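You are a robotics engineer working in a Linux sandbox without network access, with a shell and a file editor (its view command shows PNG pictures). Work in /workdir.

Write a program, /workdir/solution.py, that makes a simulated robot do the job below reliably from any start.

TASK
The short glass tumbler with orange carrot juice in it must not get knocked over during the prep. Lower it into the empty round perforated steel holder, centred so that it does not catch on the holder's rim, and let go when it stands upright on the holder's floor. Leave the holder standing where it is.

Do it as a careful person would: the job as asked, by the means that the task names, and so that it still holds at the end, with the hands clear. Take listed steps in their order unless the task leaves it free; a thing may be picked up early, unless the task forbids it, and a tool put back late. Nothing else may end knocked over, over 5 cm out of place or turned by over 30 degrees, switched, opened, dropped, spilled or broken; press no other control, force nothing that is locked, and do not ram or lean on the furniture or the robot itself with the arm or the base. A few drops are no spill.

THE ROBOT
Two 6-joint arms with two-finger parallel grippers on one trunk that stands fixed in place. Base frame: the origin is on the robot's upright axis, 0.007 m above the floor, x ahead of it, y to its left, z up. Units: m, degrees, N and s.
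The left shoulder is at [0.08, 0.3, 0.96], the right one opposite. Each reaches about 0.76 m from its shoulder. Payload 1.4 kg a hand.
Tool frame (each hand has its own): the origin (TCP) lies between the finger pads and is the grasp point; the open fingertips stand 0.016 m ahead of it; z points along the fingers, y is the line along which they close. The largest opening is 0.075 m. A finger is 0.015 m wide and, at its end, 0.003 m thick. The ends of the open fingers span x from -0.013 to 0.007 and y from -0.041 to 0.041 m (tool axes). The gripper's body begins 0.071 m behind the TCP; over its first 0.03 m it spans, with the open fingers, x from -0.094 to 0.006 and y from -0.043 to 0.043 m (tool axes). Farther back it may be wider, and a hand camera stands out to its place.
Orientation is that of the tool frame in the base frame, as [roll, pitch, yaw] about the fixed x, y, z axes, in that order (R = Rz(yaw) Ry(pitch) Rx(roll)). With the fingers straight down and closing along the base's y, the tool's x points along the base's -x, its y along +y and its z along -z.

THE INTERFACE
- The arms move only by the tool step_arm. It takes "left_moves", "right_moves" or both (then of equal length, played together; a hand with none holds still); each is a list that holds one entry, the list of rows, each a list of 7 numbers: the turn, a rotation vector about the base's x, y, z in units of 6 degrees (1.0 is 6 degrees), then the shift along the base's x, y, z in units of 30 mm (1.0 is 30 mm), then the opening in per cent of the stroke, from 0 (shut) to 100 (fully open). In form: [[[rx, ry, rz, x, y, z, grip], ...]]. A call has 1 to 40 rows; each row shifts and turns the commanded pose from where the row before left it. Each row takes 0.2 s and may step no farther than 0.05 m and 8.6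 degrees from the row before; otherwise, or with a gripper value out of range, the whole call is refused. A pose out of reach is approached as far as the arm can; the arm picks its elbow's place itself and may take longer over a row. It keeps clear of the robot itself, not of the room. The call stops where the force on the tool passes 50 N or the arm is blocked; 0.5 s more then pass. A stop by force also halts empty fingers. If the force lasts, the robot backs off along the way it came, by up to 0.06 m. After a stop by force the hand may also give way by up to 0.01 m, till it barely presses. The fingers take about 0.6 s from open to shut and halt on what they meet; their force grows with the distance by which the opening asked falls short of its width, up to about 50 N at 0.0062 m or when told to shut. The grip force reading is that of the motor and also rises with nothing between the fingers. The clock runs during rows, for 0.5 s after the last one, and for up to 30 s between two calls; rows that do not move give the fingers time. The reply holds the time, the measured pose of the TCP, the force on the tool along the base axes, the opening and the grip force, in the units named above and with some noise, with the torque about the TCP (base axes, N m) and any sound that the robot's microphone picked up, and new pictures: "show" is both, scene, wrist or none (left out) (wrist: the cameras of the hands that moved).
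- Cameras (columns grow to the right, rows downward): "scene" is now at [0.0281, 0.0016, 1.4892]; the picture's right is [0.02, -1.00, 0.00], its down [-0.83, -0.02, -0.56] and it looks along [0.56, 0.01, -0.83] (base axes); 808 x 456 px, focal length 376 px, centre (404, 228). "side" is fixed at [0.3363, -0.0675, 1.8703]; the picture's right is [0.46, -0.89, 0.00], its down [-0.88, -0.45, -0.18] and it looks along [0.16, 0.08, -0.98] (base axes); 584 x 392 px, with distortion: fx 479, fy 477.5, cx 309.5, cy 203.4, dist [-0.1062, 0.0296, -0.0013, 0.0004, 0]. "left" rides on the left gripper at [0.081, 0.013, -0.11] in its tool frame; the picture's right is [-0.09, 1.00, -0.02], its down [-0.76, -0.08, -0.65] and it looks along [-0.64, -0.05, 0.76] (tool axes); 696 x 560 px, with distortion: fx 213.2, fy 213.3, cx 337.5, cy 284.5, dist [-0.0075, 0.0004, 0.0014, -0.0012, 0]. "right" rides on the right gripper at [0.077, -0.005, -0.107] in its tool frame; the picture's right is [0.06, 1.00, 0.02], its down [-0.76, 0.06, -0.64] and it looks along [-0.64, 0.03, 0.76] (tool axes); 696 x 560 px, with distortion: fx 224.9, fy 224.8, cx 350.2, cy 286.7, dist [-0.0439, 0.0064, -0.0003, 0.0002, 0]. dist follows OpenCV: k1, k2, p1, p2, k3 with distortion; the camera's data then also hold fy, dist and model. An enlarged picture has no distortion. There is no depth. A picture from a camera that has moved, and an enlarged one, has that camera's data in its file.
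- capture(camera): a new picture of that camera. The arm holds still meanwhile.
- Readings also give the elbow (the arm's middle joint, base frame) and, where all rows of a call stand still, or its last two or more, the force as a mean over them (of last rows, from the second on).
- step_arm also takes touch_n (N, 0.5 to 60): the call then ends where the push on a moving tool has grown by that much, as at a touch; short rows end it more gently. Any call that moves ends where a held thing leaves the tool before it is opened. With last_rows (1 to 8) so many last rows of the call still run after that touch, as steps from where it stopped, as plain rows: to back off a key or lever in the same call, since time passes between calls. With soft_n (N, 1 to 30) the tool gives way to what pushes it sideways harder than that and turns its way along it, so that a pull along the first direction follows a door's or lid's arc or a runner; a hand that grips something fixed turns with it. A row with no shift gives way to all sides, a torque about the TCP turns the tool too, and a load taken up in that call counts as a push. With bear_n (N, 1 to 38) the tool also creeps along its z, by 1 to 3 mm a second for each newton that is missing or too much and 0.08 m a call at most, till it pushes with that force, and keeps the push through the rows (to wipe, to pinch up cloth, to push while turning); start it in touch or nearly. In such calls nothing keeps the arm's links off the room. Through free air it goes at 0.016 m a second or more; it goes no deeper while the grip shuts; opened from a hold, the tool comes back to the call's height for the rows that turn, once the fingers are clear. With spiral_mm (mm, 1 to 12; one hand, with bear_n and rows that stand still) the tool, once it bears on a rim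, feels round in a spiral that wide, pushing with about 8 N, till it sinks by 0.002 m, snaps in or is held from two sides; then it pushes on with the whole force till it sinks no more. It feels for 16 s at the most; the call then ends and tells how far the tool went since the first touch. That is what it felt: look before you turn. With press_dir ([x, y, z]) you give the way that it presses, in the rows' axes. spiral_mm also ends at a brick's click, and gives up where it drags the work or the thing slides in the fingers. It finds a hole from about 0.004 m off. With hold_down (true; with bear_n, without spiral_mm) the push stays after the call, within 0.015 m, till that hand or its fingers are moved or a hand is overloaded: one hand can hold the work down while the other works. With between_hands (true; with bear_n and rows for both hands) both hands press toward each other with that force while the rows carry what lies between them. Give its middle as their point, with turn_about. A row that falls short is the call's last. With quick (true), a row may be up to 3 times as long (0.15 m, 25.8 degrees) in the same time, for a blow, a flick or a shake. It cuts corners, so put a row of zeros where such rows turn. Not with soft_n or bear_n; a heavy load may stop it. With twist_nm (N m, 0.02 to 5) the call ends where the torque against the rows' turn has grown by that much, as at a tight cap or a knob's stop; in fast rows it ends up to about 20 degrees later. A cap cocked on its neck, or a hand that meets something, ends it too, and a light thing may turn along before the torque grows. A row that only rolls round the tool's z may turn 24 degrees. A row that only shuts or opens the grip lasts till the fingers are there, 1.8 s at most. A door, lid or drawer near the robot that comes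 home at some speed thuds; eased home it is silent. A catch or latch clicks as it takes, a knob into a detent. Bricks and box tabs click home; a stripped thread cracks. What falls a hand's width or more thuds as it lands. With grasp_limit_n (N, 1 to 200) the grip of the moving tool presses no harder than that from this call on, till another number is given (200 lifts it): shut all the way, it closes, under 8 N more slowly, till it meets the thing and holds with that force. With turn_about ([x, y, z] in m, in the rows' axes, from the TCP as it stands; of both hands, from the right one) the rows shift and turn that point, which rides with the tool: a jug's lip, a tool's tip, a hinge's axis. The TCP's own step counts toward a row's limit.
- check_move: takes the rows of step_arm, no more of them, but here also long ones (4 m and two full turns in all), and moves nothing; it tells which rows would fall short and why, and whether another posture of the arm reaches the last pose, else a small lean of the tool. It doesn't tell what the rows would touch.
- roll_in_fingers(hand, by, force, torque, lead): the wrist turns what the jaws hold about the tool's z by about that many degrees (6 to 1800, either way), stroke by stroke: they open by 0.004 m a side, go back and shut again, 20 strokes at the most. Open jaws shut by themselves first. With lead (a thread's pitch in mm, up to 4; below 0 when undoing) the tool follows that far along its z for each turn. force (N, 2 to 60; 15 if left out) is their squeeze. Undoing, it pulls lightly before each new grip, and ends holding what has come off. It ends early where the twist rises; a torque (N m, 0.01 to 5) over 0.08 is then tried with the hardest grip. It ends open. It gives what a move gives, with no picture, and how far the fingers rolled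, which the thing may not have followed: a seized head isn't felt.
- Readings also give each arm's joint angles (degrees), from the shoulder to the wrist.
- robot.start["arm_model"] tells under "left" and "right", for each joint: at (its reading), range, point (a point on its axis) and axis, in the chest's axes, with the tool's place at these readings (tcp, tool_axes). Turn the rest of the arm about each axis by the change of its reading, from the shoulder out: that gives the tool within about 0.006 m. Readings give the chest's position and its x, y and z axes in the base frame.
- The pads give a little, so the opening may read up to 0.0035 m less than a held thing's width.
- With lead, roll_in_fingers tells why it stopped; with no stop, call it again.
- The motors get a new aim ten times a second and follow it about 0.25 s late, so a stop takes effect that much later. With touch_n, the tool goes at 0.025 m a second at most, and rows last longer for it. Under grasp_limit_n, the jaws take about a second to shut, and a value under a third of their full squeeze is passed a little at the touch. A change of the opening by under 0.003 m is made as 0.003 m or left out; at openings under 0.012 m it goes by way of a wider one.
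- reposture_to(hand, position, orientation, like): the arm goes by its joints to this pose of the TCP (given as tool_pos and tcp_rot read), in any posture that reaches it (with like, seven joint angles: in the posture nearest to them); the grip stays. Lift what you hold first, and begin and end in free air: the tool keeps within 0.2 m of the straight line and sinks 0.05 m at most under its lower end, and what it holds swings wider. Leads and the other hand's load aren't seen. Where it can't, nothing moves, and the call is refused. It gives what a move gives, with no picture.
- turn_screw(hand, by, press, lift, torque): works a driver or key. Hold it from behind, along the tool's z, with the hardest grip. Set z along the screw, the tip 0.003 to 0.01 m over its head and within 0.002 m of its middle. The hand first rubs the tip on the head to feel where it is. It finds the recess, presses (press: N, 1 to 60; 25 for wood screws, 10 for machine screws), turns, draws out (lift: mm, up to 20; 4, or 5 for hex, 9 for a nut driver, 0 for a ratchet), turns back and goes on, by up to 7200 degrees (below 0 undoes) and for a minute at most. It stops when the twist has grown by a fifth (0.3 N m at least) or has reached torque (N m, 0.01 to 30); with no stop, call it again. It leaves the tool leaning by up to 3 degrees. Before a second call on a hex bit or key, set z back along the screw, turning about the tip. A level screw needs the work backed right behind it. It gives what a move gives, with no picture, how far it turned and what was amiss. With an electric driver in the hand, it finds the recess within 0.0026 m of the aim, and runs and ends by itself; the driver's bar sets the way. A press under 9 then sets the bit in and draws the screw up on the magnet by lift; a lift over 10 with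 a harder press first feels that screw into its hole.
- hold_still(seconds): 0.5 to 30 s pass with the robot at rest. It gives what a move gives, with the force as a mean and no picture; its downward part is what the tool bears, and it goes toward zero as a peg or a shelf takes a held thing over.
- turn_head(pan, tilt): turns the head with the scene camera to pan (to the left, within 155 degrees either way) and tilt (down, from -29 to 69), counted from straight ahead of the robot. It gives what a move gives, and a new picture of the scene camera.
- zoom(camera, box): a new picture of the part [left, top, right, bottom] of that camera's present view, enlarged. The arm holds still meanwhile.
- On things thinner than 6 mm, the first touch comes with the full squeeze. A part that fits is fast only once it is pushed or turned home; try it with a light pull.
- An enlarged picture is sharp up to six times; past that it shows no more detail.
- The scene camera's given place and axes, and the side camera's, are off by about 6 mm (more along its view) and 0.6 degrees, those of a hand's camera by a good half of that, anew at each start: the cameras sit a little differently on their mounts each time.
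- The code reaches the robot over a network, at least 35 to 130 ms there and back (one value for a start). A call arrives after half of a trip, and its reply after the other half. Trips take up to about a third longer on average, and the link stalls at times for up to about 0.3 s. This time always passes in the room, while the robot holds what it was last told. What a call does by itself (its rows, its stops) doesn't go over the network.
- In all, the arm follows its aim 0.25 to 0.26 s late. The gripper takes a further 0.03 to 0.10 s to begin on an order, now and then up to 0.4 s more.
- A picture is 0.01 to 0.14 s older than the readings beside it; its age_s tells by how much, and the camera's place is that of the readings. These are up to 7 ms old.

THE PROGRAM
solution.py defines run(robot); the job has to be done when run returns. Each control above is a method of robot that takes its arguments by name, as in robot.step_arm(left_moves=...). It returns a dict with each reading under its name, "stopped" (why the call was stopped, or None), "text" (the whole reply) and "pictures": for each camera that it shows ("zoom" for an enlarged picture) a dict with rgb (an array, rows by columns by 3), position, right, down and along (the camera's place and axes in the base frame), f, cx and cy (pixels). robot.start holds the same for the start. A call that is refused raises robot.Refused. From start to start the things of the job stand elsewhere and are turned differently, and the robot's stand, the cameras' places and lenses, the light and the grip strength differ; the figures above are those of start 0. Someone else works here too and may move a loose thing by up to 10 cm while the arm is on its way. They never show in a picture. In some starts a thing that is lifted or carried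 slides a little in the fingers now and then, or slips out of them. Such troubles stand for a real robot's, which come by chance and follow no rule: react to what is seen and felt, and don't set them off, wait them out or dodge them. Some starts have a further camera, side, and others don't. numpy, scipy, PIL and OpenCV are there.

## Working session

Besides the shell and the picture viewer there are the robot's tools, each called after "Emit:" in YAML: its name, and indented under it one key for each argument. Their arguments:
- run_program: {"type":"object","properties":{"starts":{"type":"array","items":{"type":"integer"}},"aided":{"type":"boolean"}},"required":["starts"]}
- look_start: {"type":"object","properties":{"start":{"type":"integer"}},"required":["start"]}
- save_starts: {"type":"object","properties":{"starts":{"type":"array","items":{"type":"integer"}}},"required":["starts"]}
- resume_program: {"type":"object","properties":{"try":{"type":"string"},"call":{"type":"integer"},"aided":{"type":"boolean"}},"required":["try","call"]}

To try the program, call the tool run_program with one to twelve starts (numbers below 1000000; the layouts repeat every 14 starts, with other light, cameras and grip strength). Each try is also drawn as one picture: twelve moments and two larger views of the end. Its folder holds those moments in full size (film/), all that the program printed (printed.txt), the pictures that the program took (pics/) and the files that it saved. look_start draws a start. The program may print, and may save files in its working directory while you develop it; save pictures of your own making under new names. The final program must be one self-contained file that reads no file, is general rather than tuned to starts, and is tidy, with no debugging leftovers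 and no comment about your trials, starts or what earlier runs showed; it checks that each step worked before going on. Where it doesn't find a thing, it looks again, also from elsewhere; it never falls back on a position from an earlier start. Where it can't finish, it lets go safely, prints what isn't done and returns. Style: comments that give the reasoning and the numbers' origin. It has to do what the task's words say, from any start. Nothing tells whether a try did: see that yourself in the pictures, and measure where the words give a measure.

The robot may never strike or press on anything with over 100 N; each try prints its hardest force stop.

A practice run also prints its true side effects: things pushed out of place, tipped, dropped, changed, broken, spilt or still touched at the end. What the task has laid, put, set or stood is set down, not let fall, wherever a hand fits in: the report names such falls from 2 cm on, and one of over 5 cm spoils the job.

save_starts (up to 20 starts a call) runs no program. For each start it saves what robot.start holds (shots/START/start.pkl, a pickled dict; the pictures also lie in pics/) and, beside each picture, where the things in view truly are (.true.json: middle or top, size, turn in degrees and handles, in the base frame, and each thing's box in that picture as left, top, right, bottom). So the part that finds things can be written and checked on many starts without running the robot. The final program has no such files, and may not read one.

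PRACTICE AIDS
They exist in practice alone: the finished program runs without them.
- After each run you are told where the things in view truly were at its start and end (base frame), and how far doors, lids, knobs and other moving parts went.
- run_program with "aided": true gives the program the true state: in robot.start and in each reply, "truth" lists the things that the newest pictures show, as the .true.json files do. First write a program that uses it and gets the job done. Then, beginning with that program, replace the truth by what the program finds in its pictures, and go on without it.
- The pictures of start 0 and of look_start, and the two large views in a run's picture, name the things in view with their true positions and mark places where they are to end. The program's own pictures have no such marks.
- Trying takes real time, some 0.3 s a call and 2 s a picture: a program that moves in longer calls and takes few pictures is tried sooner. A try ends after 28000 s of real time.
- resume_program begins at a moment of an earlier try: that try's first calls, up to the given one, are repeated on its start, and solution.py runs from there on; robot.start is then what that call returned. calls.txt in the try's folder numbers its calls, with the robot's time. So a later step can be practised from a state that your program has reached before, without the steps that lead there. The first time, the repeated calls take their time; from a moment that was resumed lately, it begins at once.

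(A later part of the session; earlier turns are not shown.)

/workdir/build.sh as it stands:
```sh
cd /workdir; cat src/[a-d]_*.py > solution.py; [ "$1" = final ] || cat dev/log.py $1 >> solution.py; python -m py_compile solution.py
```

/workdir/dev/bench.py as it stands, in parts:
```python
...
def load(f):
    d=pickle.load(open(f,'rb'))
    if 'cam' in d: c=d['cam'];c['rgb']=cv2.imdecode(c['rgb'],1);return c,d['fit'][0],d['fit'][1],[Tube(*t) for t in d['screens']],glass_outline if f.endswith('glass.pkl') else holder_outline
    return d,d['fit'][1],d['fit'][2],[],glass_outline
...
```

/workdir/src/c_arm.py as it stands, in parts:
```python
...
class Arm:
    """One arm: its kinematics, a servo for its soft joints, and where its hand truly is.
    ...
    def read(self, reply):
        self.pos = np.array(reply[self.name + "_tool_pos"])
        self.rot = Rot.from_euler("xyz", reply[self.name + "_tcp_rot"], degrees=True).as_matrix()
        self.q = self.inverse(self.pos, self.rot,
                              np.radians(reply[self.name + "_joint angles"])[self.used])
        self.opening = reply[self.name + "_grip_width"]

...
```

Emit:
run_program:
  starts: [5000,5001,5002,5003,5004,5005,5006,5007,5008,5009]

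```text
start 5000: the program ran to its end; ended at 94 s after 64 calls; force stops 0; side effects: none; picture: runs/028_start5000/film.png
truly, at the start (base frame, m): tumbler middle [0.625, -0.076, 0.966], turned -39.0 degrees; cutlery holder top [0.467, 0.044, 0.922], turned 142.0 degrees; water bottle middle [0.498, 0.236, 1.007], turned -149.0 degrees; white bottle cap middle [0.498, 0.236, 1.089], turned -149.0 degrees; steel cutlery holder middle [0.467, 0.044, 0.973], turned 142.0 degrees; tea towel middle [0.508, 0.572, 0.923], its own corners [[0.382, 0.414, 0.921], [0.387, 0.415, 0.922], [0.386, 0.422, 0.924], [0.387, 0.427, 0.926]], 26% lying open; deli tub lid middle [0.53, -0.269, 1.012], turned 12.0 degrees; spinach leaf middle [0.592, -0.47, 1.001], turned -117.0 degrees; small deli tub middle [0.53, -0.269, 0.966], turned 12.0 degrees; kale sprig middle [0.599, -0.492, 0.986], turned -82.0 degrees; spinach leaf middle [0.61, -0.417, 0.999], turned -134.0 degrees; carrot chunk middle [0.619, -0.421, 0.986], turned -115.0 degrees; kale sprig middle [0.635, -0.489, 1.011], turned 169.0 degrees; kale sprig middle [0.629, -0.461, 0.964], turned 60.0 degrees; carrot chunk middle [0.648, -0.402, 0.996], turned -110.0 degrees; tongs middle [0.703, 0.168, 0.935], turned -44.0 degrees
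truly, at the end (base frame, m): tumbler middle [0.478, 0.044, 0.97], turned -22.0 degrees; cutlery holder top [0.468, 0.045, 0.922], turned 140.0 degrees; white bottle cap middle [0.498, 0.236, 1.089], turned -149.0 degrees; deli tub lid middle [0.53, -0.269, 1.012], turned 12.0 degrees; water bottle middle [0.498, 0.236, 1.007], turned -149.0 degrees; spinach leaf middle [0.592, -0.47, 1.001], turned -117.0 degrees; tea towel middle [0.508, 0.572, 0.923], its own corners [[0.382, 0.414, 0.921], [0.387, 0.415, 0.922], [0.386, 0.422, 0.924], [0.387, 0.427, 0.926]], 26% lying open; small deli tub middle [0.53, -0.269, 0.966], turned 12.0 degrees; spinach leaf middle [0.61, -0.417, 0.999], turned -134.0 degrees; kale sprig middle [0.599, -0.492, 0.986], turned -82.0 degrees; carrot chunk middle [0.619, -0.421, 0.986], turned -115.0 degrees; kale sprig middle [0.635, -0.489, 1.011], turned 169.0 degrees; carrot chunk middle [0.648, -0.402, 0.996], turned -110.0 degrees; kale sprig middle [0.629, -0.461, 0.964], turned 60.0 degrees; kale sprig middle [0.654, -0.34, 0.994], turned -77.0 degrees; kale sprig middle [0.661, -0.368, 0.972], turned -150.0 degrees
Done: the glass stands in the holder.

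start 5001: the program ran to its end; ended at 89 s after 64 calls; force stops 0; side effects: none; picture: runs/028_start5001/film.png
truly, at the start (base frame, m): tumbler middle [0.448, -0.003, 0.965], turned 153.0 degrees; cooking spray can middle [0.5, 0.357, 1.018], turned -117.0 degrees; grey spray cap middle [0.5, 0.357, 1.106], turned -117.0 degrees; steel cutlery holder middle [0.513, 0.154, 0.972], turned -116.0 degrees; marker pen middle [0.348, -0.694, 0.928], turned -66.0 degrees; tongs middle [0.691, 0.389, 0.934], turned -75.0 degrees; spinach leaf middle [0.635, -0.293, 1.001], turned -119.0 degrees; kale sprig middle [0.641, -0.316, 0.985], turned -84.0 degrees
truly, at the end (base frame, m): tumbler middle [0.516, 0.146, 0.969], turned 176.0 degrees; grey spray cap middle [0.5, 0.357, 1.106], turned -117.0 degrees; cooking spray can middle [0.5, 0.357, 1.018], turned -117.0 degrees; marker pen middle [0.348, -0.694, 0.928], turned -66.0 degrees; spinach leaf middle [0.635, -0.293, 1.001], turned -119.0 degrees; kale sprig middle [0.641, -0.316, 0.985], turned -84.0 degrees; steel cutlery holder middle [0.513, 0.156, 0.972], turned -116.0 degrees; kale sprig middle [0.678, -0.314, 1.011], turned 167.0 degrees; spinach leaf middle [0.647, -0.278, 0.954], turned 57.0 degrees; spinach leaf middle [0.655, -0.241, 0.998], turned -133.0 degrees; carrot chunk middle [0.663, -0.245, 0.985], turned -116.0 degrees
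Done: the glass stands in the holder.

start 5002: the program ran to its end; ended at 96 s after 72 calls; force stops 0; side effects: none; picture: runs/028_start5002/film.png
truly, at the start (base frame, m): tumbler middle [0.542, -0.007, 0.96], turned 120.0 degrees; cutlery holder top [0.532, 0.165, 0.917], turned 106.0 degrees; steel cutlery holder middle [0.532, 0.165, 0.967], turned 106.0 degrees; tea towel middle [0.503, 0.571, 0.917], its own corners [[0.388, 0.405, 0.915], [0.393, 0.407, 0.917], [0.392, 0.413, 0.918], [0.392, 0.418, 0.92]], 26% lying open; olive oil bottle middle [0.69, 0.338, 1.011], turned 32.0 degrees; green oil cap middle [0.69, 0.338, 1.1], turned 32.0 degrees; spinach leaf middle [0.653, -0.463, 0.995], turned -113.0 degrees; kale sprig middle [0.661, -0.485, 0.98], turned -79.0 degrees; spinach leaf middle [0.669, -0.41, 0.992], turned -126.0 degrees
truly, at the end (base frame, m): tumbler middle [0.54, 0.17, 0.964], turned 138.0 degrees; tea towel middle [0.503, 0.571, 0.917], its own corners [[0.388, 0.405, 0.915], [0.393, 0.407, 0.917], [0.392, 0.413, 0.918], [0.392, 0.418, 0.92]], 26% lying open; spinach leaf middle [0.653, -0.463, 0.995], turned -113.0 degrees; green oil cap middle [0.69, 0.338, 1.1], turned 32.0 degrees; steel cutlery holder middle [0.531, 0.164, 0.967], turned 106.0 degrees; spinach leaf middle [0.669, -0.41, 0.992], turned -126.0 degrees; kale sprig middle [0.661, -0.485, 0.98], turned -79.0 degrees; carrot chunk middle [0.677, -0.413, 0.979], turned -111.0 degrees; olive oil bottle middle [0.69, 0.338, 1.011], turned 32.0 degrees; kale sprig middle [0.697, -0.48, 1.005], turned 173.0 degrees
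truly, parts that move: juicer dial turns from 0 (shut) to 60 (open) degrees: 0 at the start, 0 to 0 on the way, 0 at the end
Done: the glass stands in the holder.

start 5003: the program ran to its end; ended at 101 s after 78 calls; force stops 0; side effects: none; picture: runs/028_start5003/film.png
truly, at the start (base frame, m): tumbler middle [0.48, -0.061, 0.959], turned -114.0 degrees; cutlery holder top [0.499, 0.232, 0.916], turned -41.0 degrees; tea towel middle [0.471, 0.618, 0.916], its own corners [[0.367, 0.445, 0.914], [0.371, 0.447, 0.916], [0.37, 0.453, 0.917], [0.37, 0.458, 0.92]], 26% lying open; steel cutlery holder middle [0.499, 0.232, 0.966], turned -41.0 degrees; second prep counter cupboard door middle [0.415, -0.29, 0.519], turned to 0.0 degrees (shut 0.0, open 94.0); spinach leaf middle [0.688, -0.403, 0.995], turned -110.0 degrees; spinach leaf middle [0.701, -0.349, 0.992], turned -122.0 degrees; carrot chunk middle [0.71, -0.352, 0.978], turned -107.0 degrees; kale sprig middle [0.699, -0.425, 0.979], turned -75.0 degrees; kale sprig middle [0.725, -0.39, 0.957], turned 68.0 degrees; kale sprig middle [0.734, -0.267, 0.987], turned -70.0 degrees; carrot chunk middle [0.736, -0.329, 0.989], turned -102.0 degrees; carrot chunk middle [0.747, -0.347, 0.929], turned -31.0 degrees; kale sprig middle [0.744, -0.294, 0.966], turned -142.0 degrees; apple piece middle [0.752, -0.292, 0.933], turned -166.0 degrees
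truly, at the end (base frame, m): tumbler middle [0.503, 0.224, 0.963], turned -81.0 degrees; cutlery holder top [0.499, 0.233, 0.916], turned -41.0 degrees; tea towel middle [0.471, 0.618, 0.916], its own corners [[0.367, 0.445, 0.914], [0.371, 0.447, 0.916], [0.37, 0.453, 0.917], [0.37, 0.458, 0.92]], 26% lying open; steel cutlery holder middle [0.499, 0.233, 0.966], turned -41.0 degrees; spinach leaf middle [0.688, -0.403, 0.995], turned -110.0 degrees; kale sprig middle [0.699, -0.425, 0.979], turned -75.0 degrees; spinach leaf middle [0.701, -0.349, 0.992], turned -122.0 degrees
truly, parts that move: second prep counter cupboard door turns from 0 (shut) to 94 (open) degrees: 0 at the start, 0 to 0 on the way, 0 at the end; juicer dial turns from 0 (shut) to 60 (open) degrees: 0 at the start, 0 to 0 on the way, 0 at the end; top left prep counter drawer slides from 0 (shut) to 825 (open) mm: 0 at the start, 0 to 0 on the way, 0 at the end
Done: the glass stands in the holder.

start 5004: the program ran to its end; ended at 331 s after 236 calls; force stops 0; side effects: something was spilt; picture: runs/028_start5004/film.png
truly, at the start (base frame, m): tumbler middle [0.658, -0.226, 0.965], turned -161.0 degrees; cutlery holder top [0.613, 0.07, 0.922], turned -116.0 degrees; measuring jug middle [0.617, -0.473, 0.992], turned -81.0 degrees; steel cutlery holder middle [0.613, 0.07, 0.972], turned -116.0 degrees; tea towel middle [0.663, 0.523, 0.922], its own corners [[0.543, 0.361, 0.92], [0.548, 0.362, 0.922], [0.547, 0.369, 0.923], [0.547, 0.374, 0.925]], 26% lying open; second prep counter cupboard door middle [0.521, -0.375, 0.524], turned to 0.0 degrees (shut 0.0, open 94.0); spinach leaf middle [0.799, -0.462, 0.998], turned -133.0 degrees
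truly, at the end (base frame, m): tumbler middle [0.633, 0.094, 0.969], turned -123.0 degrees; cutlery holder top [0.629, 0.088, 0.922], turned -103.0 degrees; measuring jug middle [0.617, -0.473, 0.992], turned -81.0 degrees; tea towel middle [0.663, 0.523, 0.922], its own corners [[0.543, 0.361, 0.92], [0.548, 0.362, 0.922], [0.547, 0.369, 0.923], [0.547, 0.374, 0.925]], 26% lying open
truly, parts that move: second prep counter cupboard door turns from 0 (shut) to 94 (open) degrees: 0 at the start, 0 to 0 on the way, 0 at the end
Starting over: stopped in row 6 (right hand): the held thing left the tool; the commanded pose is now the measured one
Starting over: stopped in row 6 (right hand): the held thing left the tool; the commanded pose is now the measured one
Starting over: stopped in row 6 (left hand): the held thing left the tool; the commanded pose is now the measured one
Starting over: stopped in row 12 (left hand): the held thing left the tool; the commanded pose is now the measured one
Done: the glass stands in the holder.

start 5005: the program ran to its end; ended at 101 s after 72 calls; force stops 0; side effects: none; picture: runs/028_start5005/film.png
truly, at the start (base frame, m): tumbler middle [0.642, -0.15, 0.951], turned 14.0 degrees; cutlery holder top [0.496, -0.08, 0.908], turned -138.0 degrees; steel cutlery holder middle [0.496, -0.08, 0.958], turned -138.0 degrees; tea towel middle [0.573, 0.52, 0.908], its own corners [[0.446, 0.363, 0.906], [0.451, 0.364, 0.908], [0.45, 0.371, 0.909], [0.451, 0.376, 0.911]], 26% lying open; second prep counter cupboard door middle [0.39, -0.371, 0.511], turned to 0.0 degrees (shut 0.0, open 94.0); apple piece middle [0.712, -0.315, 0.994], turned -104.0 degrees; spinach leaf middle [0.665, -0.47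, 0.985], turned -135.0 degrees; apple piece middle [0.733, -0.29, 0.947], turned 121.0 degrees; kale sprig middle [0.71, -0.393, 0.979], turned -78.0 degrees; carrot chunk middle [0.673, -0.474, 0.971], turned -116.0 degrees
truly, at the end (base frame, m): tumbler middle [0.497, -0.07, 0.955], turned 25.0 degrees; cutlery holder top [0.496, -0.08, 0.908], turned -138.0 degrees; tea towel middle [0.573, 0.52, 0.908], its own corners [[0.446, 0.363, 0.906], [0.451, 0.364, 0.908], [0.45, 0.371, 0.909], [0.451, 0.376, 0.911]], 26% lying open; spinach leaf middle [0.645, -0.522, 0.987], turned -119.0 degrees; spinach leaf middle [0.665, -0.47, 0.985], turned -135.0 degrees; kale sprig middle [0.653, -0.545, 0.971], turned -83.0 degrees; carrot chunk middle [0.673, -0.474, 0.971], turned -116.0 degrees; kale sprig middle [0.688, -0.543, 0.997], turned 169.0 degrees; carrot chunk middle [0.703, -0.455, 0.982], turned -110.0 degrees
truly, parts that move: second prep counter cupboard door turns from 0 (shut) to 94 (open) degrees: 0 at the start, 0 to 0 on the way, 0 at the end
Done: the glass stands in the holder.

start 5006: the program ran to its end; ended at 105 s after 69 calls; force stops 0; side effects: none; picture: runs/028_start5006/film.png
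truly, at the start (base frame, m): tumbler middle [0.426, -0.08, 0.956], turned 131.0 degrees; cutlery holder top [0.545, 0.22, 0.913], turned 9.0 degrees; salt lid middle [0.465, 0.378, 1.045], turned -88.0 degrees; salt canister middle [0.465, 0.378, 0.977], turned -88.0 degrees; tea towel middle [0.458, 0.649, 0.913], its own corners [[0.354, 0.475, 0.911], [0.359, 0.477, 0.913], [0.357, 0.484, 0.914], [0.357, 0.489, 0.916]], 26% lying open; second prep counter cupboard door middle [0.402, -0.259, 0.515], turned to 0.0 degrees (shut 0.0, open 94.0); steel cutlery holder middle [0.545, 0.22, 0.963], turned 9.0 degrees; spinach leaf middle [0.688, -0.319, 0.988], turned -121.0 degrees; spinach leaf middle [0.676, -0.373, 0.992], turned -110.0 degrees; carrot chunk middle [0.697, -0.321, 0.975], turned -107.0 degrees; kale sprig middle [0.686, -0.395, 0.976], turned -75.0 degrees; kale sprig middle [0.721, -0.237, 0.984], turned -70.0 degrees; apple piece middle [0.713, -0.159, 0.999], turned -96.0 degrees; kale sprig middle [0.712, -0.36, 0.954], turned 67.0 degrees; carrot chunk middle [0.723, -0.299, 0.986], turned -102.0 degrees; kale sprig middle [0.731, -0.264, 0.963], turned -143.0 degrees
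truly, at the end (base frame, m): tumbler middle [0.552, 0.226, 0.96], turned 166.0 degrees; cutlery holder top [0.546, 0.221, 0.913], turned 10.0 degrees; salt lid middle [0.465, 0.378, 1.045], turned -88.0 degrees; salt canister middle [0.465, 0.378, 0.977], turned -88.0 degrees; tea towel middle [0.458, 0.649, 0.913], its own corners [[0.354, 0.475, 0.911], [0.359, 0.477, 0.913], [0.357, 0.484, 0.914], [0.357, 0.489, 0.916]], 26% lying open; steel cutlery holder middle [0.546, 0.221, 0.963], turned 10.0 degrees; spinach leaf middle [0.676, -0.373, 0.992], turned -110.0 degrees; tongs middle [0.639, 0.271, 0.925], turned -74.0 degrees; kale sprig middle [0.686, -0.395, 0.976], turned -75.0 degrees
truly, parts that move: second prep counter cupboard door turns from 0 (shut) to 94 (open) degrees: 0 at the start, 0 to 0 on the way, 0 at the end; juicer dial turns from 0 (shut) to 60 (open) degrees: 0 at the start, 0 to 0 on the way, 0 at the end
Done: the glass stands in the holder.

start 5007: the program ran to its end; ended at 158 s after 115 calls; force stops 0; side effects: none; picture: runs/028_start5007/film.png
truly, at the start (base frame, m): tumbler middle [0.628, -0.109, 0.955], turned -132.0 degrees; cutlery holder top [0.609, 0.107, 0.911], turned 14.0 degrees; steel cutlery holder middle [0.609, 0.107, 0.962], turned 14.0 degrees; tea towel middle [0.649, 0.549, 0.912], its own corners [[0.55, 0.372, 0.91], [0.554, 0.374, 0.912], [0.553, 0.381, 0.913], [0.552, 0.386, 0.915]], 26% lying open; pulp cup middle [0.796, 0.179, 0.966], turned -143.0 degrees; second prep counter cupboard door middle [0.619, -0.361, 0.514], turned to 0.0 degrees (shut 0.0, open 94.0)
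truly, at the end (base frame, m): tumbler middle [0.619, 0.114, 0.959], turned -114.0 degrees; cutlery holder top [0.609, 0.107, 0.911], turned 14.0 degrees; tea towel middle [0.649, 0.549, 0.912], its own corners [[0.55, 0.372, 0.91], [0.554, 0.374, 0.912], [0.553, 0.381, 0.913], [0.552, 0.386, 0.915]], 26% lying open
truly, parts that move: second prep counter cupboard door turns from 0 (shut) to 94 (open) degrees: 0 at the start, 0 to 0 on the way, 0 at the end
Done: the glass stands in the holder.

start 5008: the program ran to its end; ended at 212 s after 144 calls; force stops 0; side effects: none; picture: runs/028_start5008/film.png
truly, at the start (base frame, m): tumbler middle [0.611, -0.196, 0.95], turned 1.0 degrees; cutlery holder top [0.615, 0.128, 0.906], turned -84.0 degrees; red pitcher middle [0.591, -0.45, 1.032], turned -44.0 degrees; steel cutlery holder middle [0.615, 0.128, 0.957], turned -84.0 degrees; pitcher lid middle [0.574, -0.433, 1.175], turned -44.0 degrees; second prep counter cupboard door middle [0.504, -0.331, 0.509], turned to 0.0 degrees (shut 0.0, open 94.0); tea towel middle [0.706, 0.556, 0.906], its own corners [[0.575, 0.402, 0.904], [0.58, 0.403, 0.906], [0.58, 0.41, 0.908], [0.58, 0.415, 0.91]], 26% lying open; spinach leaf middle [0.776, -0.436, 0.983], turned -136.0 degrees; spinach leaf middle [0.756, -0.488, 0.986], turned -119.0 degrees; carrot chunk middle [0.784, -0.44, 0.969], turned -117.0 degrees; kale sprig middle [0.762, -0.51, 0.969], turned -84.0 degrees; olive oil bottle middle [0.78, -0.104, 1.0], turned -156.0 degrees; apple piece middle [0.827, -0.282, 0.992], turned -105.0 degrees; kale sprig middle [0.793, -0.48, 0.947], turned 59.0 degrees; kale sprig middle [0.828, -0.36, 0.978], turned -84.0 degrees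; carrot chunk middle [0.814, -0.422, 0.98], turned -112.0 degrees
truly, at the end (base frame, m): tumbler middle [0.621, 0.119, 0.954], turned 37.0 degrees; cutlery holder top [0.615, 0.128, 0.906], turned -84.0 degrees; pitcher lid middle [0.574, -0.433, 1.175], turned -44.0 degrees; red pitcher middle [0.591, -0.45, 1.032], turned -44.0 degrees
truly, parts that move: second prep counter cupboard door turns from 0 (shut) to 94 (open) degrees: 0 at the start, 0 to 0 on the way, 0 at the end
Starting over: stopped in row 11 (left hand): the held thing left the tool; the commanded pose is now the measured one
Done: the glass stands in the holder.

start 5009: the program ran to its end; ended at 182 s after 129 calls; force stops 0; side effects: spilled 8 ml or g; something was spilt; picture: runs/028_start5009/film.png
truly, at the start (base frame, m): tumbler middle [0.468, -0.1, 0.958], turned 36.0 degrees; cutlery holder top [0.452, 0.144, 0.915], turned 143.0 degrees; deli tub lid middle [0.45, 0.341, 1.004], turned 125.0 degrees; small deli tub middle [0.45, 0.341, 0.959], turned 125.0 degrees; tea towel middle [0.461, 0.607, 0.915], its own corners [[0.364, 0.43, 0.913], [0.369, 0.432, 0.915], [0.367, 0.438, 0.916], [0.367, 0.443, 0.919]], 26% lying open; cotton candy middle [0.568, -0.266, 1.004], turned -145.0 degrees; second prep counter cupboard door middle [0.444, -0.302, 0.518], turned to 0.0 degrees (shut 0.0, open 94.0); steel cutlery holder middle [0.452, 0.144, 0.965], turned 143.0 degrees; pulp cup middle [0.66, -0.092, 0.966], turned -113.0 degrees; spinach leaf middle [0.732, -0.349, 0.992], turned -125.0 degrees; spinach leaf middle [0.723, -0.404, 0.994], turned -107.0 degrees; carrot chunk middle [0.741, -0.351, 0.979], turned -105.0 degrees
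truly, at the end (base frame, m): tumbler middle [0.458, 0.147, 0.962], turned 30.0 degrees; cutlery holder top [0.451, 0.141, 0.915], turned 145.0 degrees; deli tub lid middle [0.45, 0.341, 1.004], turned 125.0 degrees; small deli tub middle [0.45, 0.341, 0.959], turned 125.0 degrees; tea towel middle [0.461, 0.607, 0.915], its own corners [[0.364, 0.43, 0.913], [0.369, 0.432, 0.915], [0.367, 0.438, 0.916], [0.367, 0.443, 0.919]], 26% lying open; cotton candy middle [0.568, -0.266, 1.004], turned -145.0 degrees; steel cutlery holder middle [0.451, 0.141, 0.965], turned 145.0 degrees
truly, parts that move: second prep counter cupboard door turns from 0 (shut) to 94 (open) degrees: 0 at the start, 0 to 0 on the way, 0 at the end
Starting over: stopped in row 13 (left hand): the held thing left the tool; the commanded pose is now the measured one
Starting over: stopped in row 7 (left hand): the held thing left the tool; the commanded pose is now the measured one
Done: the glass stands in the holder.
```

View /workdir/runs/028_start5004/film.png

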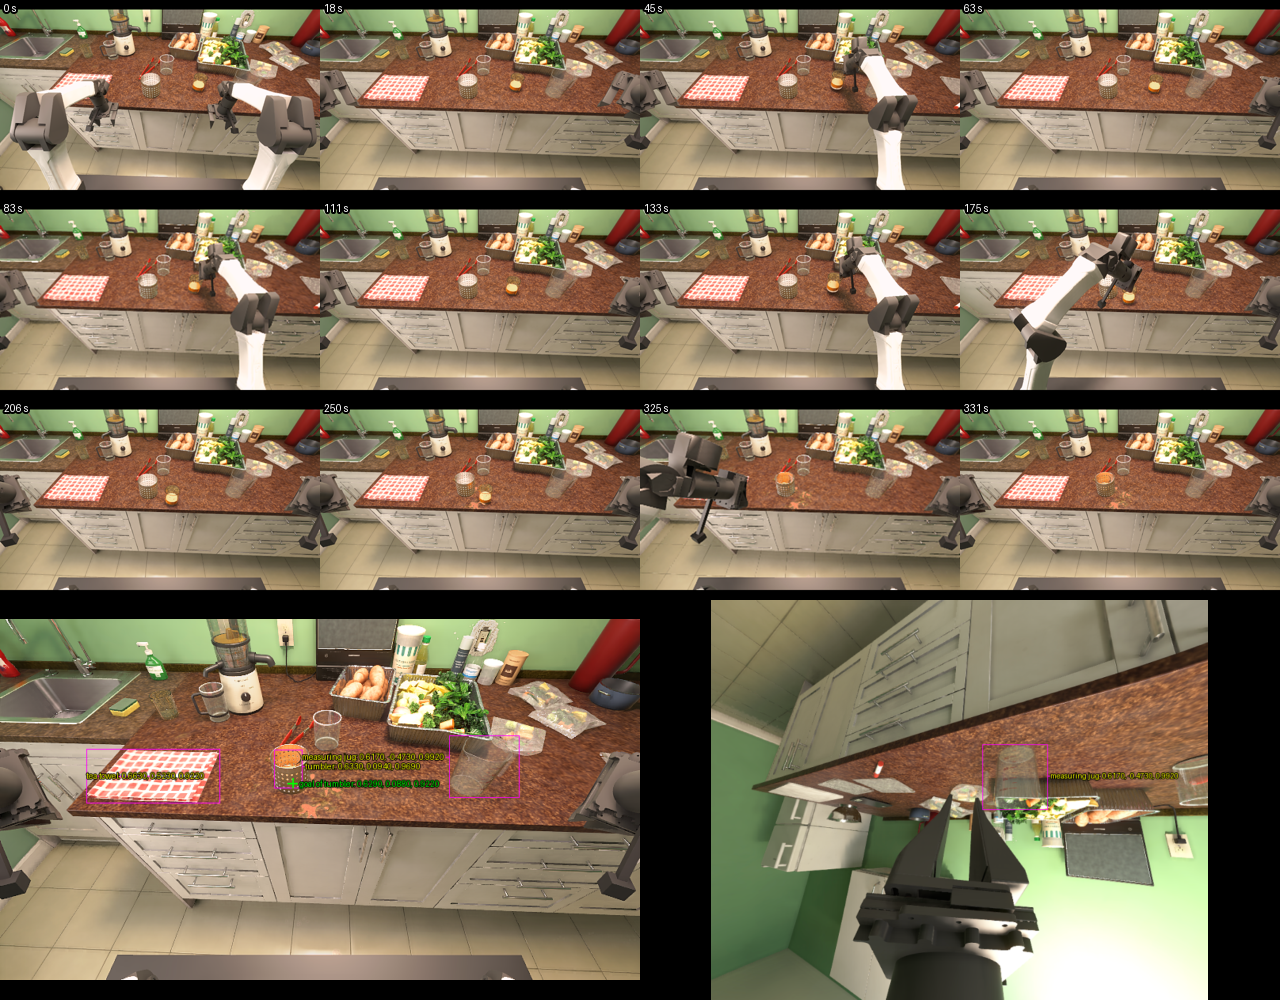

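```bash
cd /workdir && ls runs/028_start5004 runs/028_start5004/pics | head -30; cat runs/028_start5004/calls.txt | awk '{printf "%s:%s:%s ", $1,$2,substr($4,1,4); if (NF>4) print $0}' | cut -c1-4000
```

```text
runs/028_start5004:
calls.txt
film
film.png
pics
printed.txt
solution.py

runs/028_start5004/pics:
000_left.json
000_left.png
000_right.json
000_right.png
000_scene.json
000_scene.png
000_side.json
000_side.png
009_scene.json
009_scene.png
010_zoom.json
010_zoom.png
011_zoom.json
011_zoom.png
012_scene.json
012_scene.png
013_zoom.json
013_zoom.png
018_scene.json
018_scene.png
019_zoom.json
1:1.9:step 2:5.2:step 3:7.8:step 4:9.6:step 5:12.8:step 6:15.2:step 7:16.2:turn 8:16.4:zoom 9:16.7:zoom 10:17.9:turn 11:18.1:zoom 12:21.4:step 13:23.2:step 14:25.0:step 15:25.1:capt 16:25.3:zoom 17:25.6:zoom 18:25.8:zoom 19:29.1:step 20:29.2:zoom 21:31.3:step 22:32.7:step 23:32.8:zoom 24:36.0:step 25:37.4:step 26:38.8:step 27:38.9:zoom 28:40.4:step 29:43.4:step 30:45.0:step 31:45.0:zoom 32:45.3:capt 33:45.5:zoom 34:47.7:step 35:50.0:step 36:51.8:step 37:54.0:step 38:57.4:step 39:60.6:step 40:61.7:turn 41:61.9:zoom 42:62.1:zoom 43:63.3:turn 44:63.4:zoom 45:66.8:step 46:68.3:step 47:69.9:step 48:70.0:capt 49:70.2:zoom 50:70.5:zoom 51:70.7:zoom 52:73.5:step 53:74.9:step 54:76.3:step 55:76.4:zoom 56:78.7:step 57:80.1:step 58:80.2:zoom 59:83.3:step 60:84.7:step 61:86.0:step 62:86.1:zoom 63:87.6:step 64:89.0:step 65:89.0:zoom 66:90.7:step 67:93.7:step 68:93.8:zoom 69:94.0:capt 70:94.2:zoom 71:95.9:step 72:98.2:step 73:99.9:step 74:102.1:step 75:105.5:step 76:108.7:step 77:109.8:turn 78:109.9:zoom 79:110.2:zoom 80:111.3:turn 81:111.5:zoom 82:115.0:step 83:116.7:step 84:118.3:step 85:118.4:capt 86:118.6:zoom 87:118.8:zoom 88:119.1:zoom 89:122.0:step 90:122.1:zoom 91:124.2:step 92:124.3:zoom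 93:127.0:step 94:128.4:step 95:128.4:zoom 96:130.1:step 97:132.9:step 98:133.0:zoom 99:133.2:capt 100:133.4:zoom 101:135.1:step 102:136.9:step 103:138.7:step 104:140.4:step 105:141.8:step 106:141.9:zoom 107:142.1:zoom 108:143.9:step 109:145.4:step 110:146.8:step 111:148.1:step 112:149.6:step 113:151.0:step 114:153.4:step 115:156.7:step 116:159.9:step 117:163.9:step 118:165.0:turn 119:165.2:zoom 120:165.4:zoom 121:166.5:turn 122:166.7:zoom 123:171.7:step 124:173.4:step 125:175.2:step 126:175.3:capt 127:175.5:zoom 128:175.7:zoom 129:175.9:zoom 130:179.0:step 131:179.0:zoom 132:181.2:step 133:182.5:step 134:184.0:step 135:184.1:zoom 136:187.0:step 137:187.1:zoom 138:188.5:step 139:191.3:step 140:191.4:zoom 141:193.3:step 142:195.1:step 143:198.8:step 144:203.8:step 145:204.8:turn 146:205.0:zoom 147:205.2:zoom 148:206.4:turn 149:206.6:zoom 150:211.8:step 151:213.9:step 152:215.7:step 153:215.7:capt 154:215.9:zoom 155:216.2:zoom 156:216.4:zoom 157:219.1:step 158:220.5:step 159:221.9:step 160:221.9:zoom 161:224.0:step 162:224.1:zoom 163:226.6:step 164:228.0:step 165:228.1:zoom 166:229.5:step 167:231.7:step 168:231.8:zoom 169:235.7:step 170:239.0:step 171:240.7:step 172:244.2:step 173:248.8:step 174:249.9:turn 175:250.1:zoom 176:250.3:zoom 177:251.5:turn 178:251.7:zoom 179:256.6:step 180:258.4:step 181:260.2:step 182:260.3:capt 183:260.5:zoom 184:260.7:zoom 185:260.9:zoom 186:263.9:step 187:263.9:zoom 188:267.5:step 189:267.6:zoom 190:269.9:step 191:271.3:step 192:271.4:zoom 193:272.9:step 194:275.2:step 195:275.3:zoom 196:278.9:step 197:282.2:step 198:283.8:step 199:285.4:step 200:287.0:step 201:287.1:zoom 202:287.2:zoom 203:289.4:step 204:291.0:step 205:292.4:step 206:292.4:zoom 207:292.6:zoom 208:295.3:step 209:295.4:zoom 210:295.5:zoom 211:297.9:step 212:297.9:zoom 213:298.1:zoom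 214:300.3:step 215:300.4:zoom 216:300.5:zoom 217:302.5:step 218:303.9:step 219:304.0:zoom 220:304.1:zoom 221:306.1:step 222:307.5:step 223:307.6:zoom 224:307.7:zoom 225:309.2:step 226:310.6:step 227:312.0:step 228:313.5:step 229:314.9:step 230:318.3:step 231:321.5:step 232:325.1:step 233:329.1:step 234:330.1:turn 235:330.3:zoom 236:330.5:zoom 
```

```bash
cd /workdir && cp solution.py dev/final_028.py && sh build.sh && ls dev
```

```text
a_vision_v2.py
a_vision_v3.py
base.py
bench.py
clear.py
ed.py
exp.py
final_028.py
fing.py
fing2.py
kin.py
log.py
maps.py
mont.py
mv.py
p1.py
p2.py
p3.py
p4.py
p5.py
reach.py
resid.py
sil.py
src_v1
src_v2
src_v3
sum.sh
sv.py
sv2.py
t_crop.py
t_det.py
t_fing.py
t_fing2.py
t_held.py
t_plan.py
t_res.py
t_unw.py
t_wall.py
v0.py
v0lib.py
x_deep.py
x_drop.py
x_move.py
x_servo.py
x_slip.py
```

Emit:
run_program:
  starts: [5004,5009]
  aided: true

```text
start 5004: the program ran to its end; ended at 190 s after 147 calls; force stops 0; side effects: glass tipped; spilled 79 ml or g; something was spilt; picture: runs/029_start5004/film.png
truly, at the start (base frame, m): tumbler middle [0.658, -0.226, 0.965], turned -161.0 degrees; cutlery holder top [0.613, 0.07, 0.922], turned -116.0 degrees; measuring jug middle [0.617, -0.473, 0.992], turned -81.0 degrees; steel cutlery holder middle [0.613, 0.07, 0.972], turned -116.0 degrees; tea towel middle [0.663, 0.523, 0.922], its own corners [[0.543, 0.361, 0.92], [0.548, 0.362, 0.922], [0.547, 0.369, 0.923], [0.547, 0.374, 0.925]], 26% lying open; second prep counter cupboard door middle [0.521, -0.375, 0.524], turned to 0.0 degrees (shut 0.0, open 94.0); spinach leaf middle [0.799, -0.462, 0.998], turned -133.0 degrees
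truly, at the end (base frame, m): tumbler middle [0.485, -0.145, 0.956], turned -44.0 degrees; measuring jug middle [0.617, -0.473, 0.992], turned -81.0 degrees; tea towel middle [0.663, 0.523, 0.922], its own corners [[0.543, 0.361, 0.92], [0.548, 0.362, 0.922], [0.547, 0.369, 0.923], [0.547, 0.374, 0.925]], 26% lying open
truly, parts that move: second prep counter cupboard door turns from 0 (shut) to 94 (open) degrees: 0 at the start, 0 to 0 on the way, 0 at the end
Starting over: stopped in row 5 (right hand): the held thing left the tool; the commanded pose is now the measured one
Starting over: stopped in row 9 (left hand): the held thing left the tool; the commanded pose is now the measured one
Not done: the glass is not in the holder, because the glass is not seen standing anywhere
 | T g-h [-128. -215.  -16.] tilt 88 g [0.485, -0.145, 0.956] h [0.613, 0.07]

start 5009: the program ran to its end; ended at 96 s after 71 calls; force stops 0; side effects: none; picture: runs/029_start5009/film.png
truly, at the start (base frame, m): tumbler middle [0.468, -0.1, 0.958], turned 36.0 degrees; cutlery holder top [0.452, 0.144, 0.915], turned 143.0 degrees; deli tub lid middle [0.45, 0.341, 1.004], turned 125.0 degrees; small deli tub middle [0.45, 0.341, 0.959], turned 125.0 degrees; tea towel middle [0.461, 0.607, 0.915], its own corners [[0.364, 0.43, 0.913], [0.369, 0.432, 0.915], [0.367, 0.438, 0.916], [0.367, 0.443, 0.919]], 26% lying open; cotton candy middle [0.568, -0.266, 1.004], turned -145.0 degrees; second prep counter cupboard door middle [0.444, -0.302, 0.518], turned to 0.0 degrees (shut 0.0, open 94.0); steel cutlery holder middle [0.452, 0.144, 0.965], turned 143.0 degrees; pulp cup middle [0.66, -0.092, 0.966], turned -113.0 degrees; spinach leaf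 middle [0.732, -0.349, 0.992], turned -125.0 degrees; spinach leaf middle [0.723, -0.404, 0.994], turned -107.0 degrees; carrot chunk middle [0.741, -0.351, 0.979], turned -105.0 degrees
truly, at the end (base frame, m): tumbler middle [0.454, 0.134, 0.962], turned 62.0 degrees; cutlery holder top [0.452, 0.144, 0.915], turned 143.0 degrees; deli tub lid middle [0.45, 0.341, 1.004], turned 125.0 degrees; small deli tub middle [0.45, 0.341, 0.959], turned 125.0 degrees; tea towel middle [0.461, 0.607, 0.915], its own corners [[0.364, 0.43, 0.913], [0.369, 0.432, 0.915], [0.367, 0.438, 0.916], [0.367, 0.443, 0.919]], 26% lying open; cotton candy middle [0.568, -0.266, 1.004], turned -145.0 degrees; steel cutlery holder middle [0.452, 0.144, 0.965], turned 143.0 degrees
truly, parts that move: second prep counter cupboard door turns from 0 (shut) to 94 (open) degrees: 0 at the start, 0 to 0 on the way, 0 at the end
Done: the glass stands in the holder.
 | T g-h [  2. -10.  -3.] tilt 0 g [0.454, 0.134, 0.962] h [0.452, 0.144]
```

```bash
cd /workdir && for d in runs/029_start5004 runs/029_start5009; do echo == $d; grep -E '^mv . [LT]|^## (take|back_off)' $d/log.txt | sed -E 's/shift \[[^]]*\] skew \[[^]]*\]//; s/ g \[[^]]*\]//; s/ +/ /g' | cut -c1-170 | head -24; done; cat dev/x_slip.py; cat dev/x_deep.py; cat dev/x_drop.py
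```

```text
== runs/029_start5004
mv r T0.30 [ 651 -260 1041] tilt 47 miss [ -4.8 0.1 -14.3] w 6.7 t 40
mv r T0.52 [ 651 -260 1041] tilt 47 miss [-1.6 -0.4 2.3] w 6.7 t 41
## take depth 22.6 lat 36.6 est g-h [ 45.3 -295. 18.7] tilt 3.5 | T g-h [ 44. -302. 18.] tilt 3 h [0.613, 0.07]
mv r L0.49 [ 649 -265 1046] tilt 50 miss [-1.8 -0.8 -7.3] w 6.7 t 44
mv r L0.49 [ 649 -265 1046] tilt 50 miss [-0.1 -0.7 3.5] w 6.7 t 45
mv r L0.49 [ 629 -220 1049] tilt 47 miss [ 6.2 1.2 37.1] w 0.0 t 47
## back_off | T g-h [ 25. -276. -7.] tilt 0 h [0.613, 0.07]
mv r T0.49 [ 631 -240 1044] tilt 44 miss [-0.3 0.6 -6.5] w 6.2 t 81
## take depth 22.4 lat 37.3 est g-h [ 23.2 -273.5 11.6] tilt 3.4 | T g-h [ 25. -279. 11.] tilt 3 h [0.613, 0.07]
mv r L0.59 [ 629 -244 1047] tilt 44 miss [-0.4 1.2 -1.9] w 6.2 t 84
mv r L0.59 [ 605 -190 1046] tilt 44 miss [-0.8 -1. -1.2] w 6.2 t 86
mv r L0.59 [ 582 -137 1047] tilt 44 miss [ 1.7 1.2 -0.1] w 6.2 t 88
mv r L0.59 [ 558 -83 1047] tilt 44 miss [ 1.2 -0.1 1.4] w 6.2 t 89
mv r L0.59 [ 558 -83 1032] tilt 44 miss [-0.1 -0.8 -0.8] w 6.2 t 91
mv r L0.59 [ 559 -83 1022] tilt 45 miss [-0.5 -0.5 0. ] w 6.2 t 92
mv r T0.59 [ 559 -83 1014] tilt 45 miss [ 0.5 -1.5 0.9] w 6.2 t 94
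mv r T0.00 [ 559 -83 1014] tilt 45 miss [-1.4 0.4 -1. ] w 6.2 t 95
mv r T0.00 [ 559 -83 1009] tilt 45 miss [-0.6 -0.7 3.9] w 6.2 t 97
mv r T0.00 [ 558 -84 1012] tilt 45 miss [-0.6 0.6 0.6] w 6.2 t 98
mv r T0.00 [ 558 -82 1013] tilt 45 miss [ 0.4 -0.1 -0.7] w 20.2 t 100
mv l T0.59 [ 520 -73 1048] tilt 49 miss [-0.8 1.1 -0.8] w 4.6 t 142
## take depth 14.9 lat 37.3 est g-h [ -61.6 -117.1 14.8] tilt 3.2 | T g-h [ -63. -117. 15.] tilt 2 h [0.613, 0.07]
mv l L0.60 [ 509 -71 1099] tilt 54 miss [10.5 -2.3 29.9] w 0.0 t 146
## back_off | T g-h [-128. -215. -16.] tilt 88 h [0.613, 0.07]
== runs/029_start5009
mv l T0.30 [ 475 -69 1031] tilt 41 miss [ -5.1 5.1 -13. ] w 4.9 t 42
mv l T0.54 [ 475 -69 1031] tilt 41 miss [-2.1 1.6 -2.7] w 4.9 t 44
## take depth 20.2 lat -36.0 est g-h [ 12.3 -238.6 15.1] tilt 2.2 | T g-h [ 16. -238. 14.] tilt 2 h [0.452, 0.144]
mv l L0.59 [ 468 -60 1081] tilt 45 miss [-1.8 2.5 -0.3] w 4.9 t 47
mv l L0.59 [ 461 -54 1133] tilt 51 miss [ 0.5 0.1 -4.2] w 4.9 t 50
mv l L0.59 [ 462 2 1131] tilt 45 miss [ 0. 0.6 -2.4] w 4.9 t 52
mv l L0.59 [ 461 59 1133] tilt 41 miss [-0.8 2.1 2.8] w 4.9 t 54
mv l L0.59 [ 454 119 1134] tilt 41 miss [-0.3 -3.1 1.5] w 4.9 t 56
mv l L0.59 [ 447 180 1135] tilt 41 miss [-0.1 0.9 1.3] w 4.9 t 58
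mv l L0.59 [ 446 180 1126] tilt 41 miss [0.7 0.5 0.6] w 4.9 t 60
mv l L0.59 [ 445 182 1117] tilt 42 miss [-0.4 -1. -0.5] w 4.9 t 62
mv l L0.59 [ 445 181 1086] tilt 42 miss [0. 1.2 0.3] w 4.4 t 65
mv l L0.59 [ 446 177 1062] tilt 38 miss [-0.9 0.4 -3. ] w 4.4 t 68
mv l L0.59 [ 446 177 1062] tilt 38 miss [-0.1 0.1 -0.7] w 4.4 t 69
mv l L0.59 [ 447 173 1040] tilt 38 miss [ 0.7 -0.1 2.1] w 4.4 t 72
mv l L0.59 [ 446 173 1024] tilt 38 miss [0.3 0.4 1.1] w 4.4 t 74
mv l L0.59 [ 446 173 1014] tilt 38 miss [ 0.5 -0.3 -0. ] w 4.4 t 76
mv l T0.59 [ 447 173 1008] tilt 38 miss [ 1.9 -0.7 2.8] w 4.4 t 78
mv l T0.00 [ 447 173 1008] tilt 38 miss [0.4 1.2 1.9] w 4.4 t 79
mv l T0.00 [ 447 173 1006] tilt 38 miss [-0.3 0.3 3.5] w 4.4 t 81
mv l T0.00 [ 446 173 1010] tilt 38 miss [-0.3 1.7 0.1] w 4.4 t 82
mv l T0.00 [ 446 171 1010] tilt 38 miss [0.1 1. 0.6] w 13.4 t 84

def run(robot):
    import numpy as np
    def show(tag,r):
        g=[t for t in r.get('truth',[]) if t['name']=='tumbler']
        print(tag,r.get('t'),'z',r.get('right_tool_pos'),'w',r.get('right_grip_width'),'ff',r.get('right_finger_force'),(g[0]['centre'],g[0]['tilt']) if g else '',(r['stopped'] or '')[:20])
    show('start',robot.start);show('c',robot.capture(camera='right'))
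    for k in range(9):
        r=robot.step_arm(right_moves=[[[0.045,-0.11,0,-0.035,-0.015,0.19,0]]],show='wrist');show('s%d'%k,r)
        if r['right_grip_width']<0.001: break

DEPTH=[0]
def pinch_anchor(side, tilt, into_holder):
    cos, tan = np.cos(np.radians(tilt)), np.tan(np.radians(tilt))
    depth = DEPTH[0]
    past = (depth * tan - FINGER_WIDE[0] * cos) / 2
    return TIP + hand_rot(tilt).T @ [-past, -side * GLASS_R, depth]
def run(robot):
    robot=_Rob(robot)
    j=Job(robot)
    for a in j.arms: a.calibrate()
    j.survey();arm,spot=j.plan()
    for d in (30,30,26,26,22,22,17,17):
        DEPTH[0]=d*1e-3
        try:
            home=j.glass.copy()
            j.take(arm,j.holder-SUNK*UP if spot is None else spot);d0=(arm.held[0]-TIP)@arm.held[1];w0=arm.opening;a0=arm.held[1]
            foot = arm.point(arm.held[0] - GLASS_H * arm.held[1])
            j.carry(arm,flat(foot)+(j.holder[2]+OVER)*UP,FINE)
            arm.sight_held(arm.look([arm.glass()], 0.015))
            print(d,'depth %.1f -> %.1f w %.1f -> %.1f turn %.1f'%(d0*1e3,(arm.held[0]-TIP)@arm.held[1]*1e3,w0*1e3,arm.opening*1e3,np.degrees(np.linalg.norm(a0-arm.held[1]))))
            j.stand_on_worktop(arm,home)
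        except Trouble as e:
            print(d,str(e)[:50],_tr()[:50]);j.back_off(arm)
            try: j.survey()
            except Trouble: return

DEPTH=[0]
def pinch_anchor(side, tilt, into_holder):
    cos, tan = np.cos(np.radians(tilt)), np.tan(np.radians(tilt))
    depth = DEPTH[0]
    past = (depth * tan - FINGER_WIDE[0] * cos) / 2
    return TIP + hand_rot(tilt).T @ [-past, -side * GLASS_R, depth]
SEQ=[(32,0),(10,0),(25,0),(15,0),(20,0),(32,0),(10,0)]
def run(robot):
    robot=_Rob(robot)
    j=Job(robot)
    for a in j.arms: a.calibrate()
    for k,(d,roll) in enumerate(SEQ):
        DEPTH[0]=d*1e-3
        try:
            j.survey()
            if k==0: home=j.glass.copy()
            arm=min(j.arms,key=lambda a:a.least_tilt(j.glass))
            left=np.cross(UP,unit(flat(j.glass)-arm.base))
            side=1 if (home-j.glass+0.01*unit(j.glass-j.holder))@left>0 else -1
            j.free_side=lambda a:side
            j.take(arm,j.glass)
            foot = arm.point(arm.held[0] - GLASS_H * arm.held[1])
            j.carry(arm,flat(foot)+(j.holder[2]-HOLDER_H+0.045)*UP,FINE,0.003)
            robot.capture(camera=arm.name);g0=np.array(_T['tumbler']['centre']);w0=arm.opening;d0=(arm.held[0]-TIP)@arm.held[1];tl=np.degrees(np.arccos(-arm.pose()[1][2,2]))
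            r=robot.step_arm(**{arm.name+'_moves':[[[0,0,0,0,0,0,(w0+0.003)/0.075*100]]]});w1=r[arm.name+'_grip_width']
            r=robot.hold_still(seconds=1.5);arm.read(r)
            robot.capture(camera=arm.name);robot.capture(camera='scene');g1=np.array(_T['tumbler']['centre'])
            print('d %.0f tilt %.0f load %.2f w %.1f->%.1f'%(d0*1e3,tl,arm.load,w0*1e3,w1*1e3),'moved %.0f dz %.0f'%(np.linalg.norm(flat(g1-g0))*1e3,(g1-g0)[2]*1e3),'tilt',_T['tumbler']['tilt'])
            if _T['tumbler']['tilt']>60: return
            arm.sent=(arm.pos,arm.rot) if r['stopped'] else arm.sent
            if g1[2]>g0[2]-0.03:
                arm.set_opening(0);arm.sight_held(arm.look([arm.glass()], 0.015));j.stand_on_worktop(arm,j.glass)
            else:
                arm.held=None
                try: j.back_off(arm)
                except Trouble: j.back_off(arm)
        except Trouble as e:
            print(d,str(e)[:50],_tr()[:50]);return
```

```bash
cd /workdir && for d in runs/025_* runs/027_* runs/029_*; do echo ${d#runs/} $(grep -E '^## sight_both' $d/log.txt | head -1 | sed -E 's/.*\| T/T/; s/ g \[.*//'); done; python - <<'E'
import pickle,numpy as np,glob
exec(''.join(open(f).read() for f in sorted(glob.glob('src/[a-d]_*.py'))))
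for s in range(0,14):
    class R: start=pickle.load(open(f'shots/{s}/start.pkl','rb'))
    print(s,[np.round(Arm(R,n).lens['position'],3) for n in('left','right')])
E
ls runs/028_start5004/film runs/028_start5003/film
```

```text
025_start32 T g-h [ -3. -3. 123.] tilt 2
025_start33 T g-h [ 4. 4. 128.] tilt 3
025_start34 T g-h [ -8. -1. 121.] tilt 12
025_start35 T g-h [ 2. -1. 125.] tilt 3
025_start36 T g-h [ -5. 8. 123.] tilt 4
025_start37 T g-h [ -2. 1. 123.] tilt 4
025_start38 T g-h [ -6. 7. 117.] tilt 13
025_start39 T g-h [ 3. 0. 127.] tilt 1
025_start40 T g-h [ -6. 3. 125.] tilt 5
025_start41 T g-h [ 6. -4. 126.] tilt 2
025_start42 T g-h [ 0. 19. 123.] tilt 8
025_start44
027_start43 T g-h [ -3. -5. 125.] tilt 0
027_start45 T g-h [ -6. 2. 125.] tilt 3
027_start46 T g-h [ -5. -3. 125.] tilt 1
027_start47 T g-h [ 7. 3. 130.] tilt 2
027_start49 T g-h [ 20. 13. 122.] tilt 2
027_start50 T g-h [-56. -61. 128.] tilt 0
027_start53
027_start55 T g-h [ 4. -42. 126.] tilt 1
029_start5004
029_start5009 T g-h [ 5. 0. 126.] tilt 1
0 [array([ 0.081,  0.014, -0.109]), array([ 0.078, -0.006, -0.107])]
1 [array([ 0.082,  0.007, -0.109]), array([ 0.085, -0.006, -0.105])]
2 [array([ 0.086,  0.011, -0.106]), array([ 0.082, -0.014, -0.107])]
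3 [array([ 0.081,  0.005, -0.108]), array([ 0.085, -0.009, -0.109])]
4 [array([ 0.078,  0.01 , -0.105]), array([ 0.081, -0.012, -0.109])]
5 [array([ 0.084,  0.004, -0.11 ]), array([ 0.083, -0.004, -0.107])]
6 [array([ 0.083,  0.011, -0.108]), array([ 0.084, -0.007, -0.105])]
7 [array([ 0.084,  0.007, -0.11 ]), array([ 0.084, -0.012, -0.106])]
8 [array([ 0.08 ,  0.012, -0.105]), array([ 0.084, -0.003, -0.109])]
9 [array([ 0.082,  0.011, -0.109]), array([ 0.084, -0.013, -0.109])]
10 [array([ 0.081,  0.013, -0.109]), array([ 0.083, -0.004, -0.108])]
11 [array([ 0.078,  0.011, -0.108]), array([ 0.086, -0.015, -0.109])]
12 [array([ 0.086,  0.008, -0.107]), array([ 0.087, -0.007, -0.106])]
13 [array([ 0.079,  0.014, -0.109]), array([ 0.079, -0.01 , -0.106])]
runs/028_start5003/film:
00_0s.png
01_13s.png
02_16s.png
03_21s.png
04_31s.png
05_43s.png
06_55s.png
07_66s.png
08_80s.png
09_87s.png
10_100s.png
11_101s.png

runs/028_start5004/film:
00_0s.png
01_18s.png
02_45s.png
03_63s.png
04_83s.png
05_111s.png
06_133s.png
07_175s.png
08_206s.png
09_250s.png
10_325s.png
11_331s.png
```

```bash
cd /workdir && python - <<'E'
import cv2,numpy as np
a=cv2.imread('runs/028_start5004/film/10_325s.png');b=cv2.imread('runs/028_start5004/film/07_175s.png');print(a.shape)
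h,w=a.shape[:2]
A=cv2.resize(a[int(.1*h):int(.85*h),:int(.45*w)],None,fx=2,fy=2);B=cv2.resize(b[int(.1*h):int(.85*h),int(.22*w):int(.67*w)],None,fx=2,fy=2)
cv2.imwrite('my/camsize.png',np.hstack([A,B]))
E
```

```text
(400, 640, 3)
```

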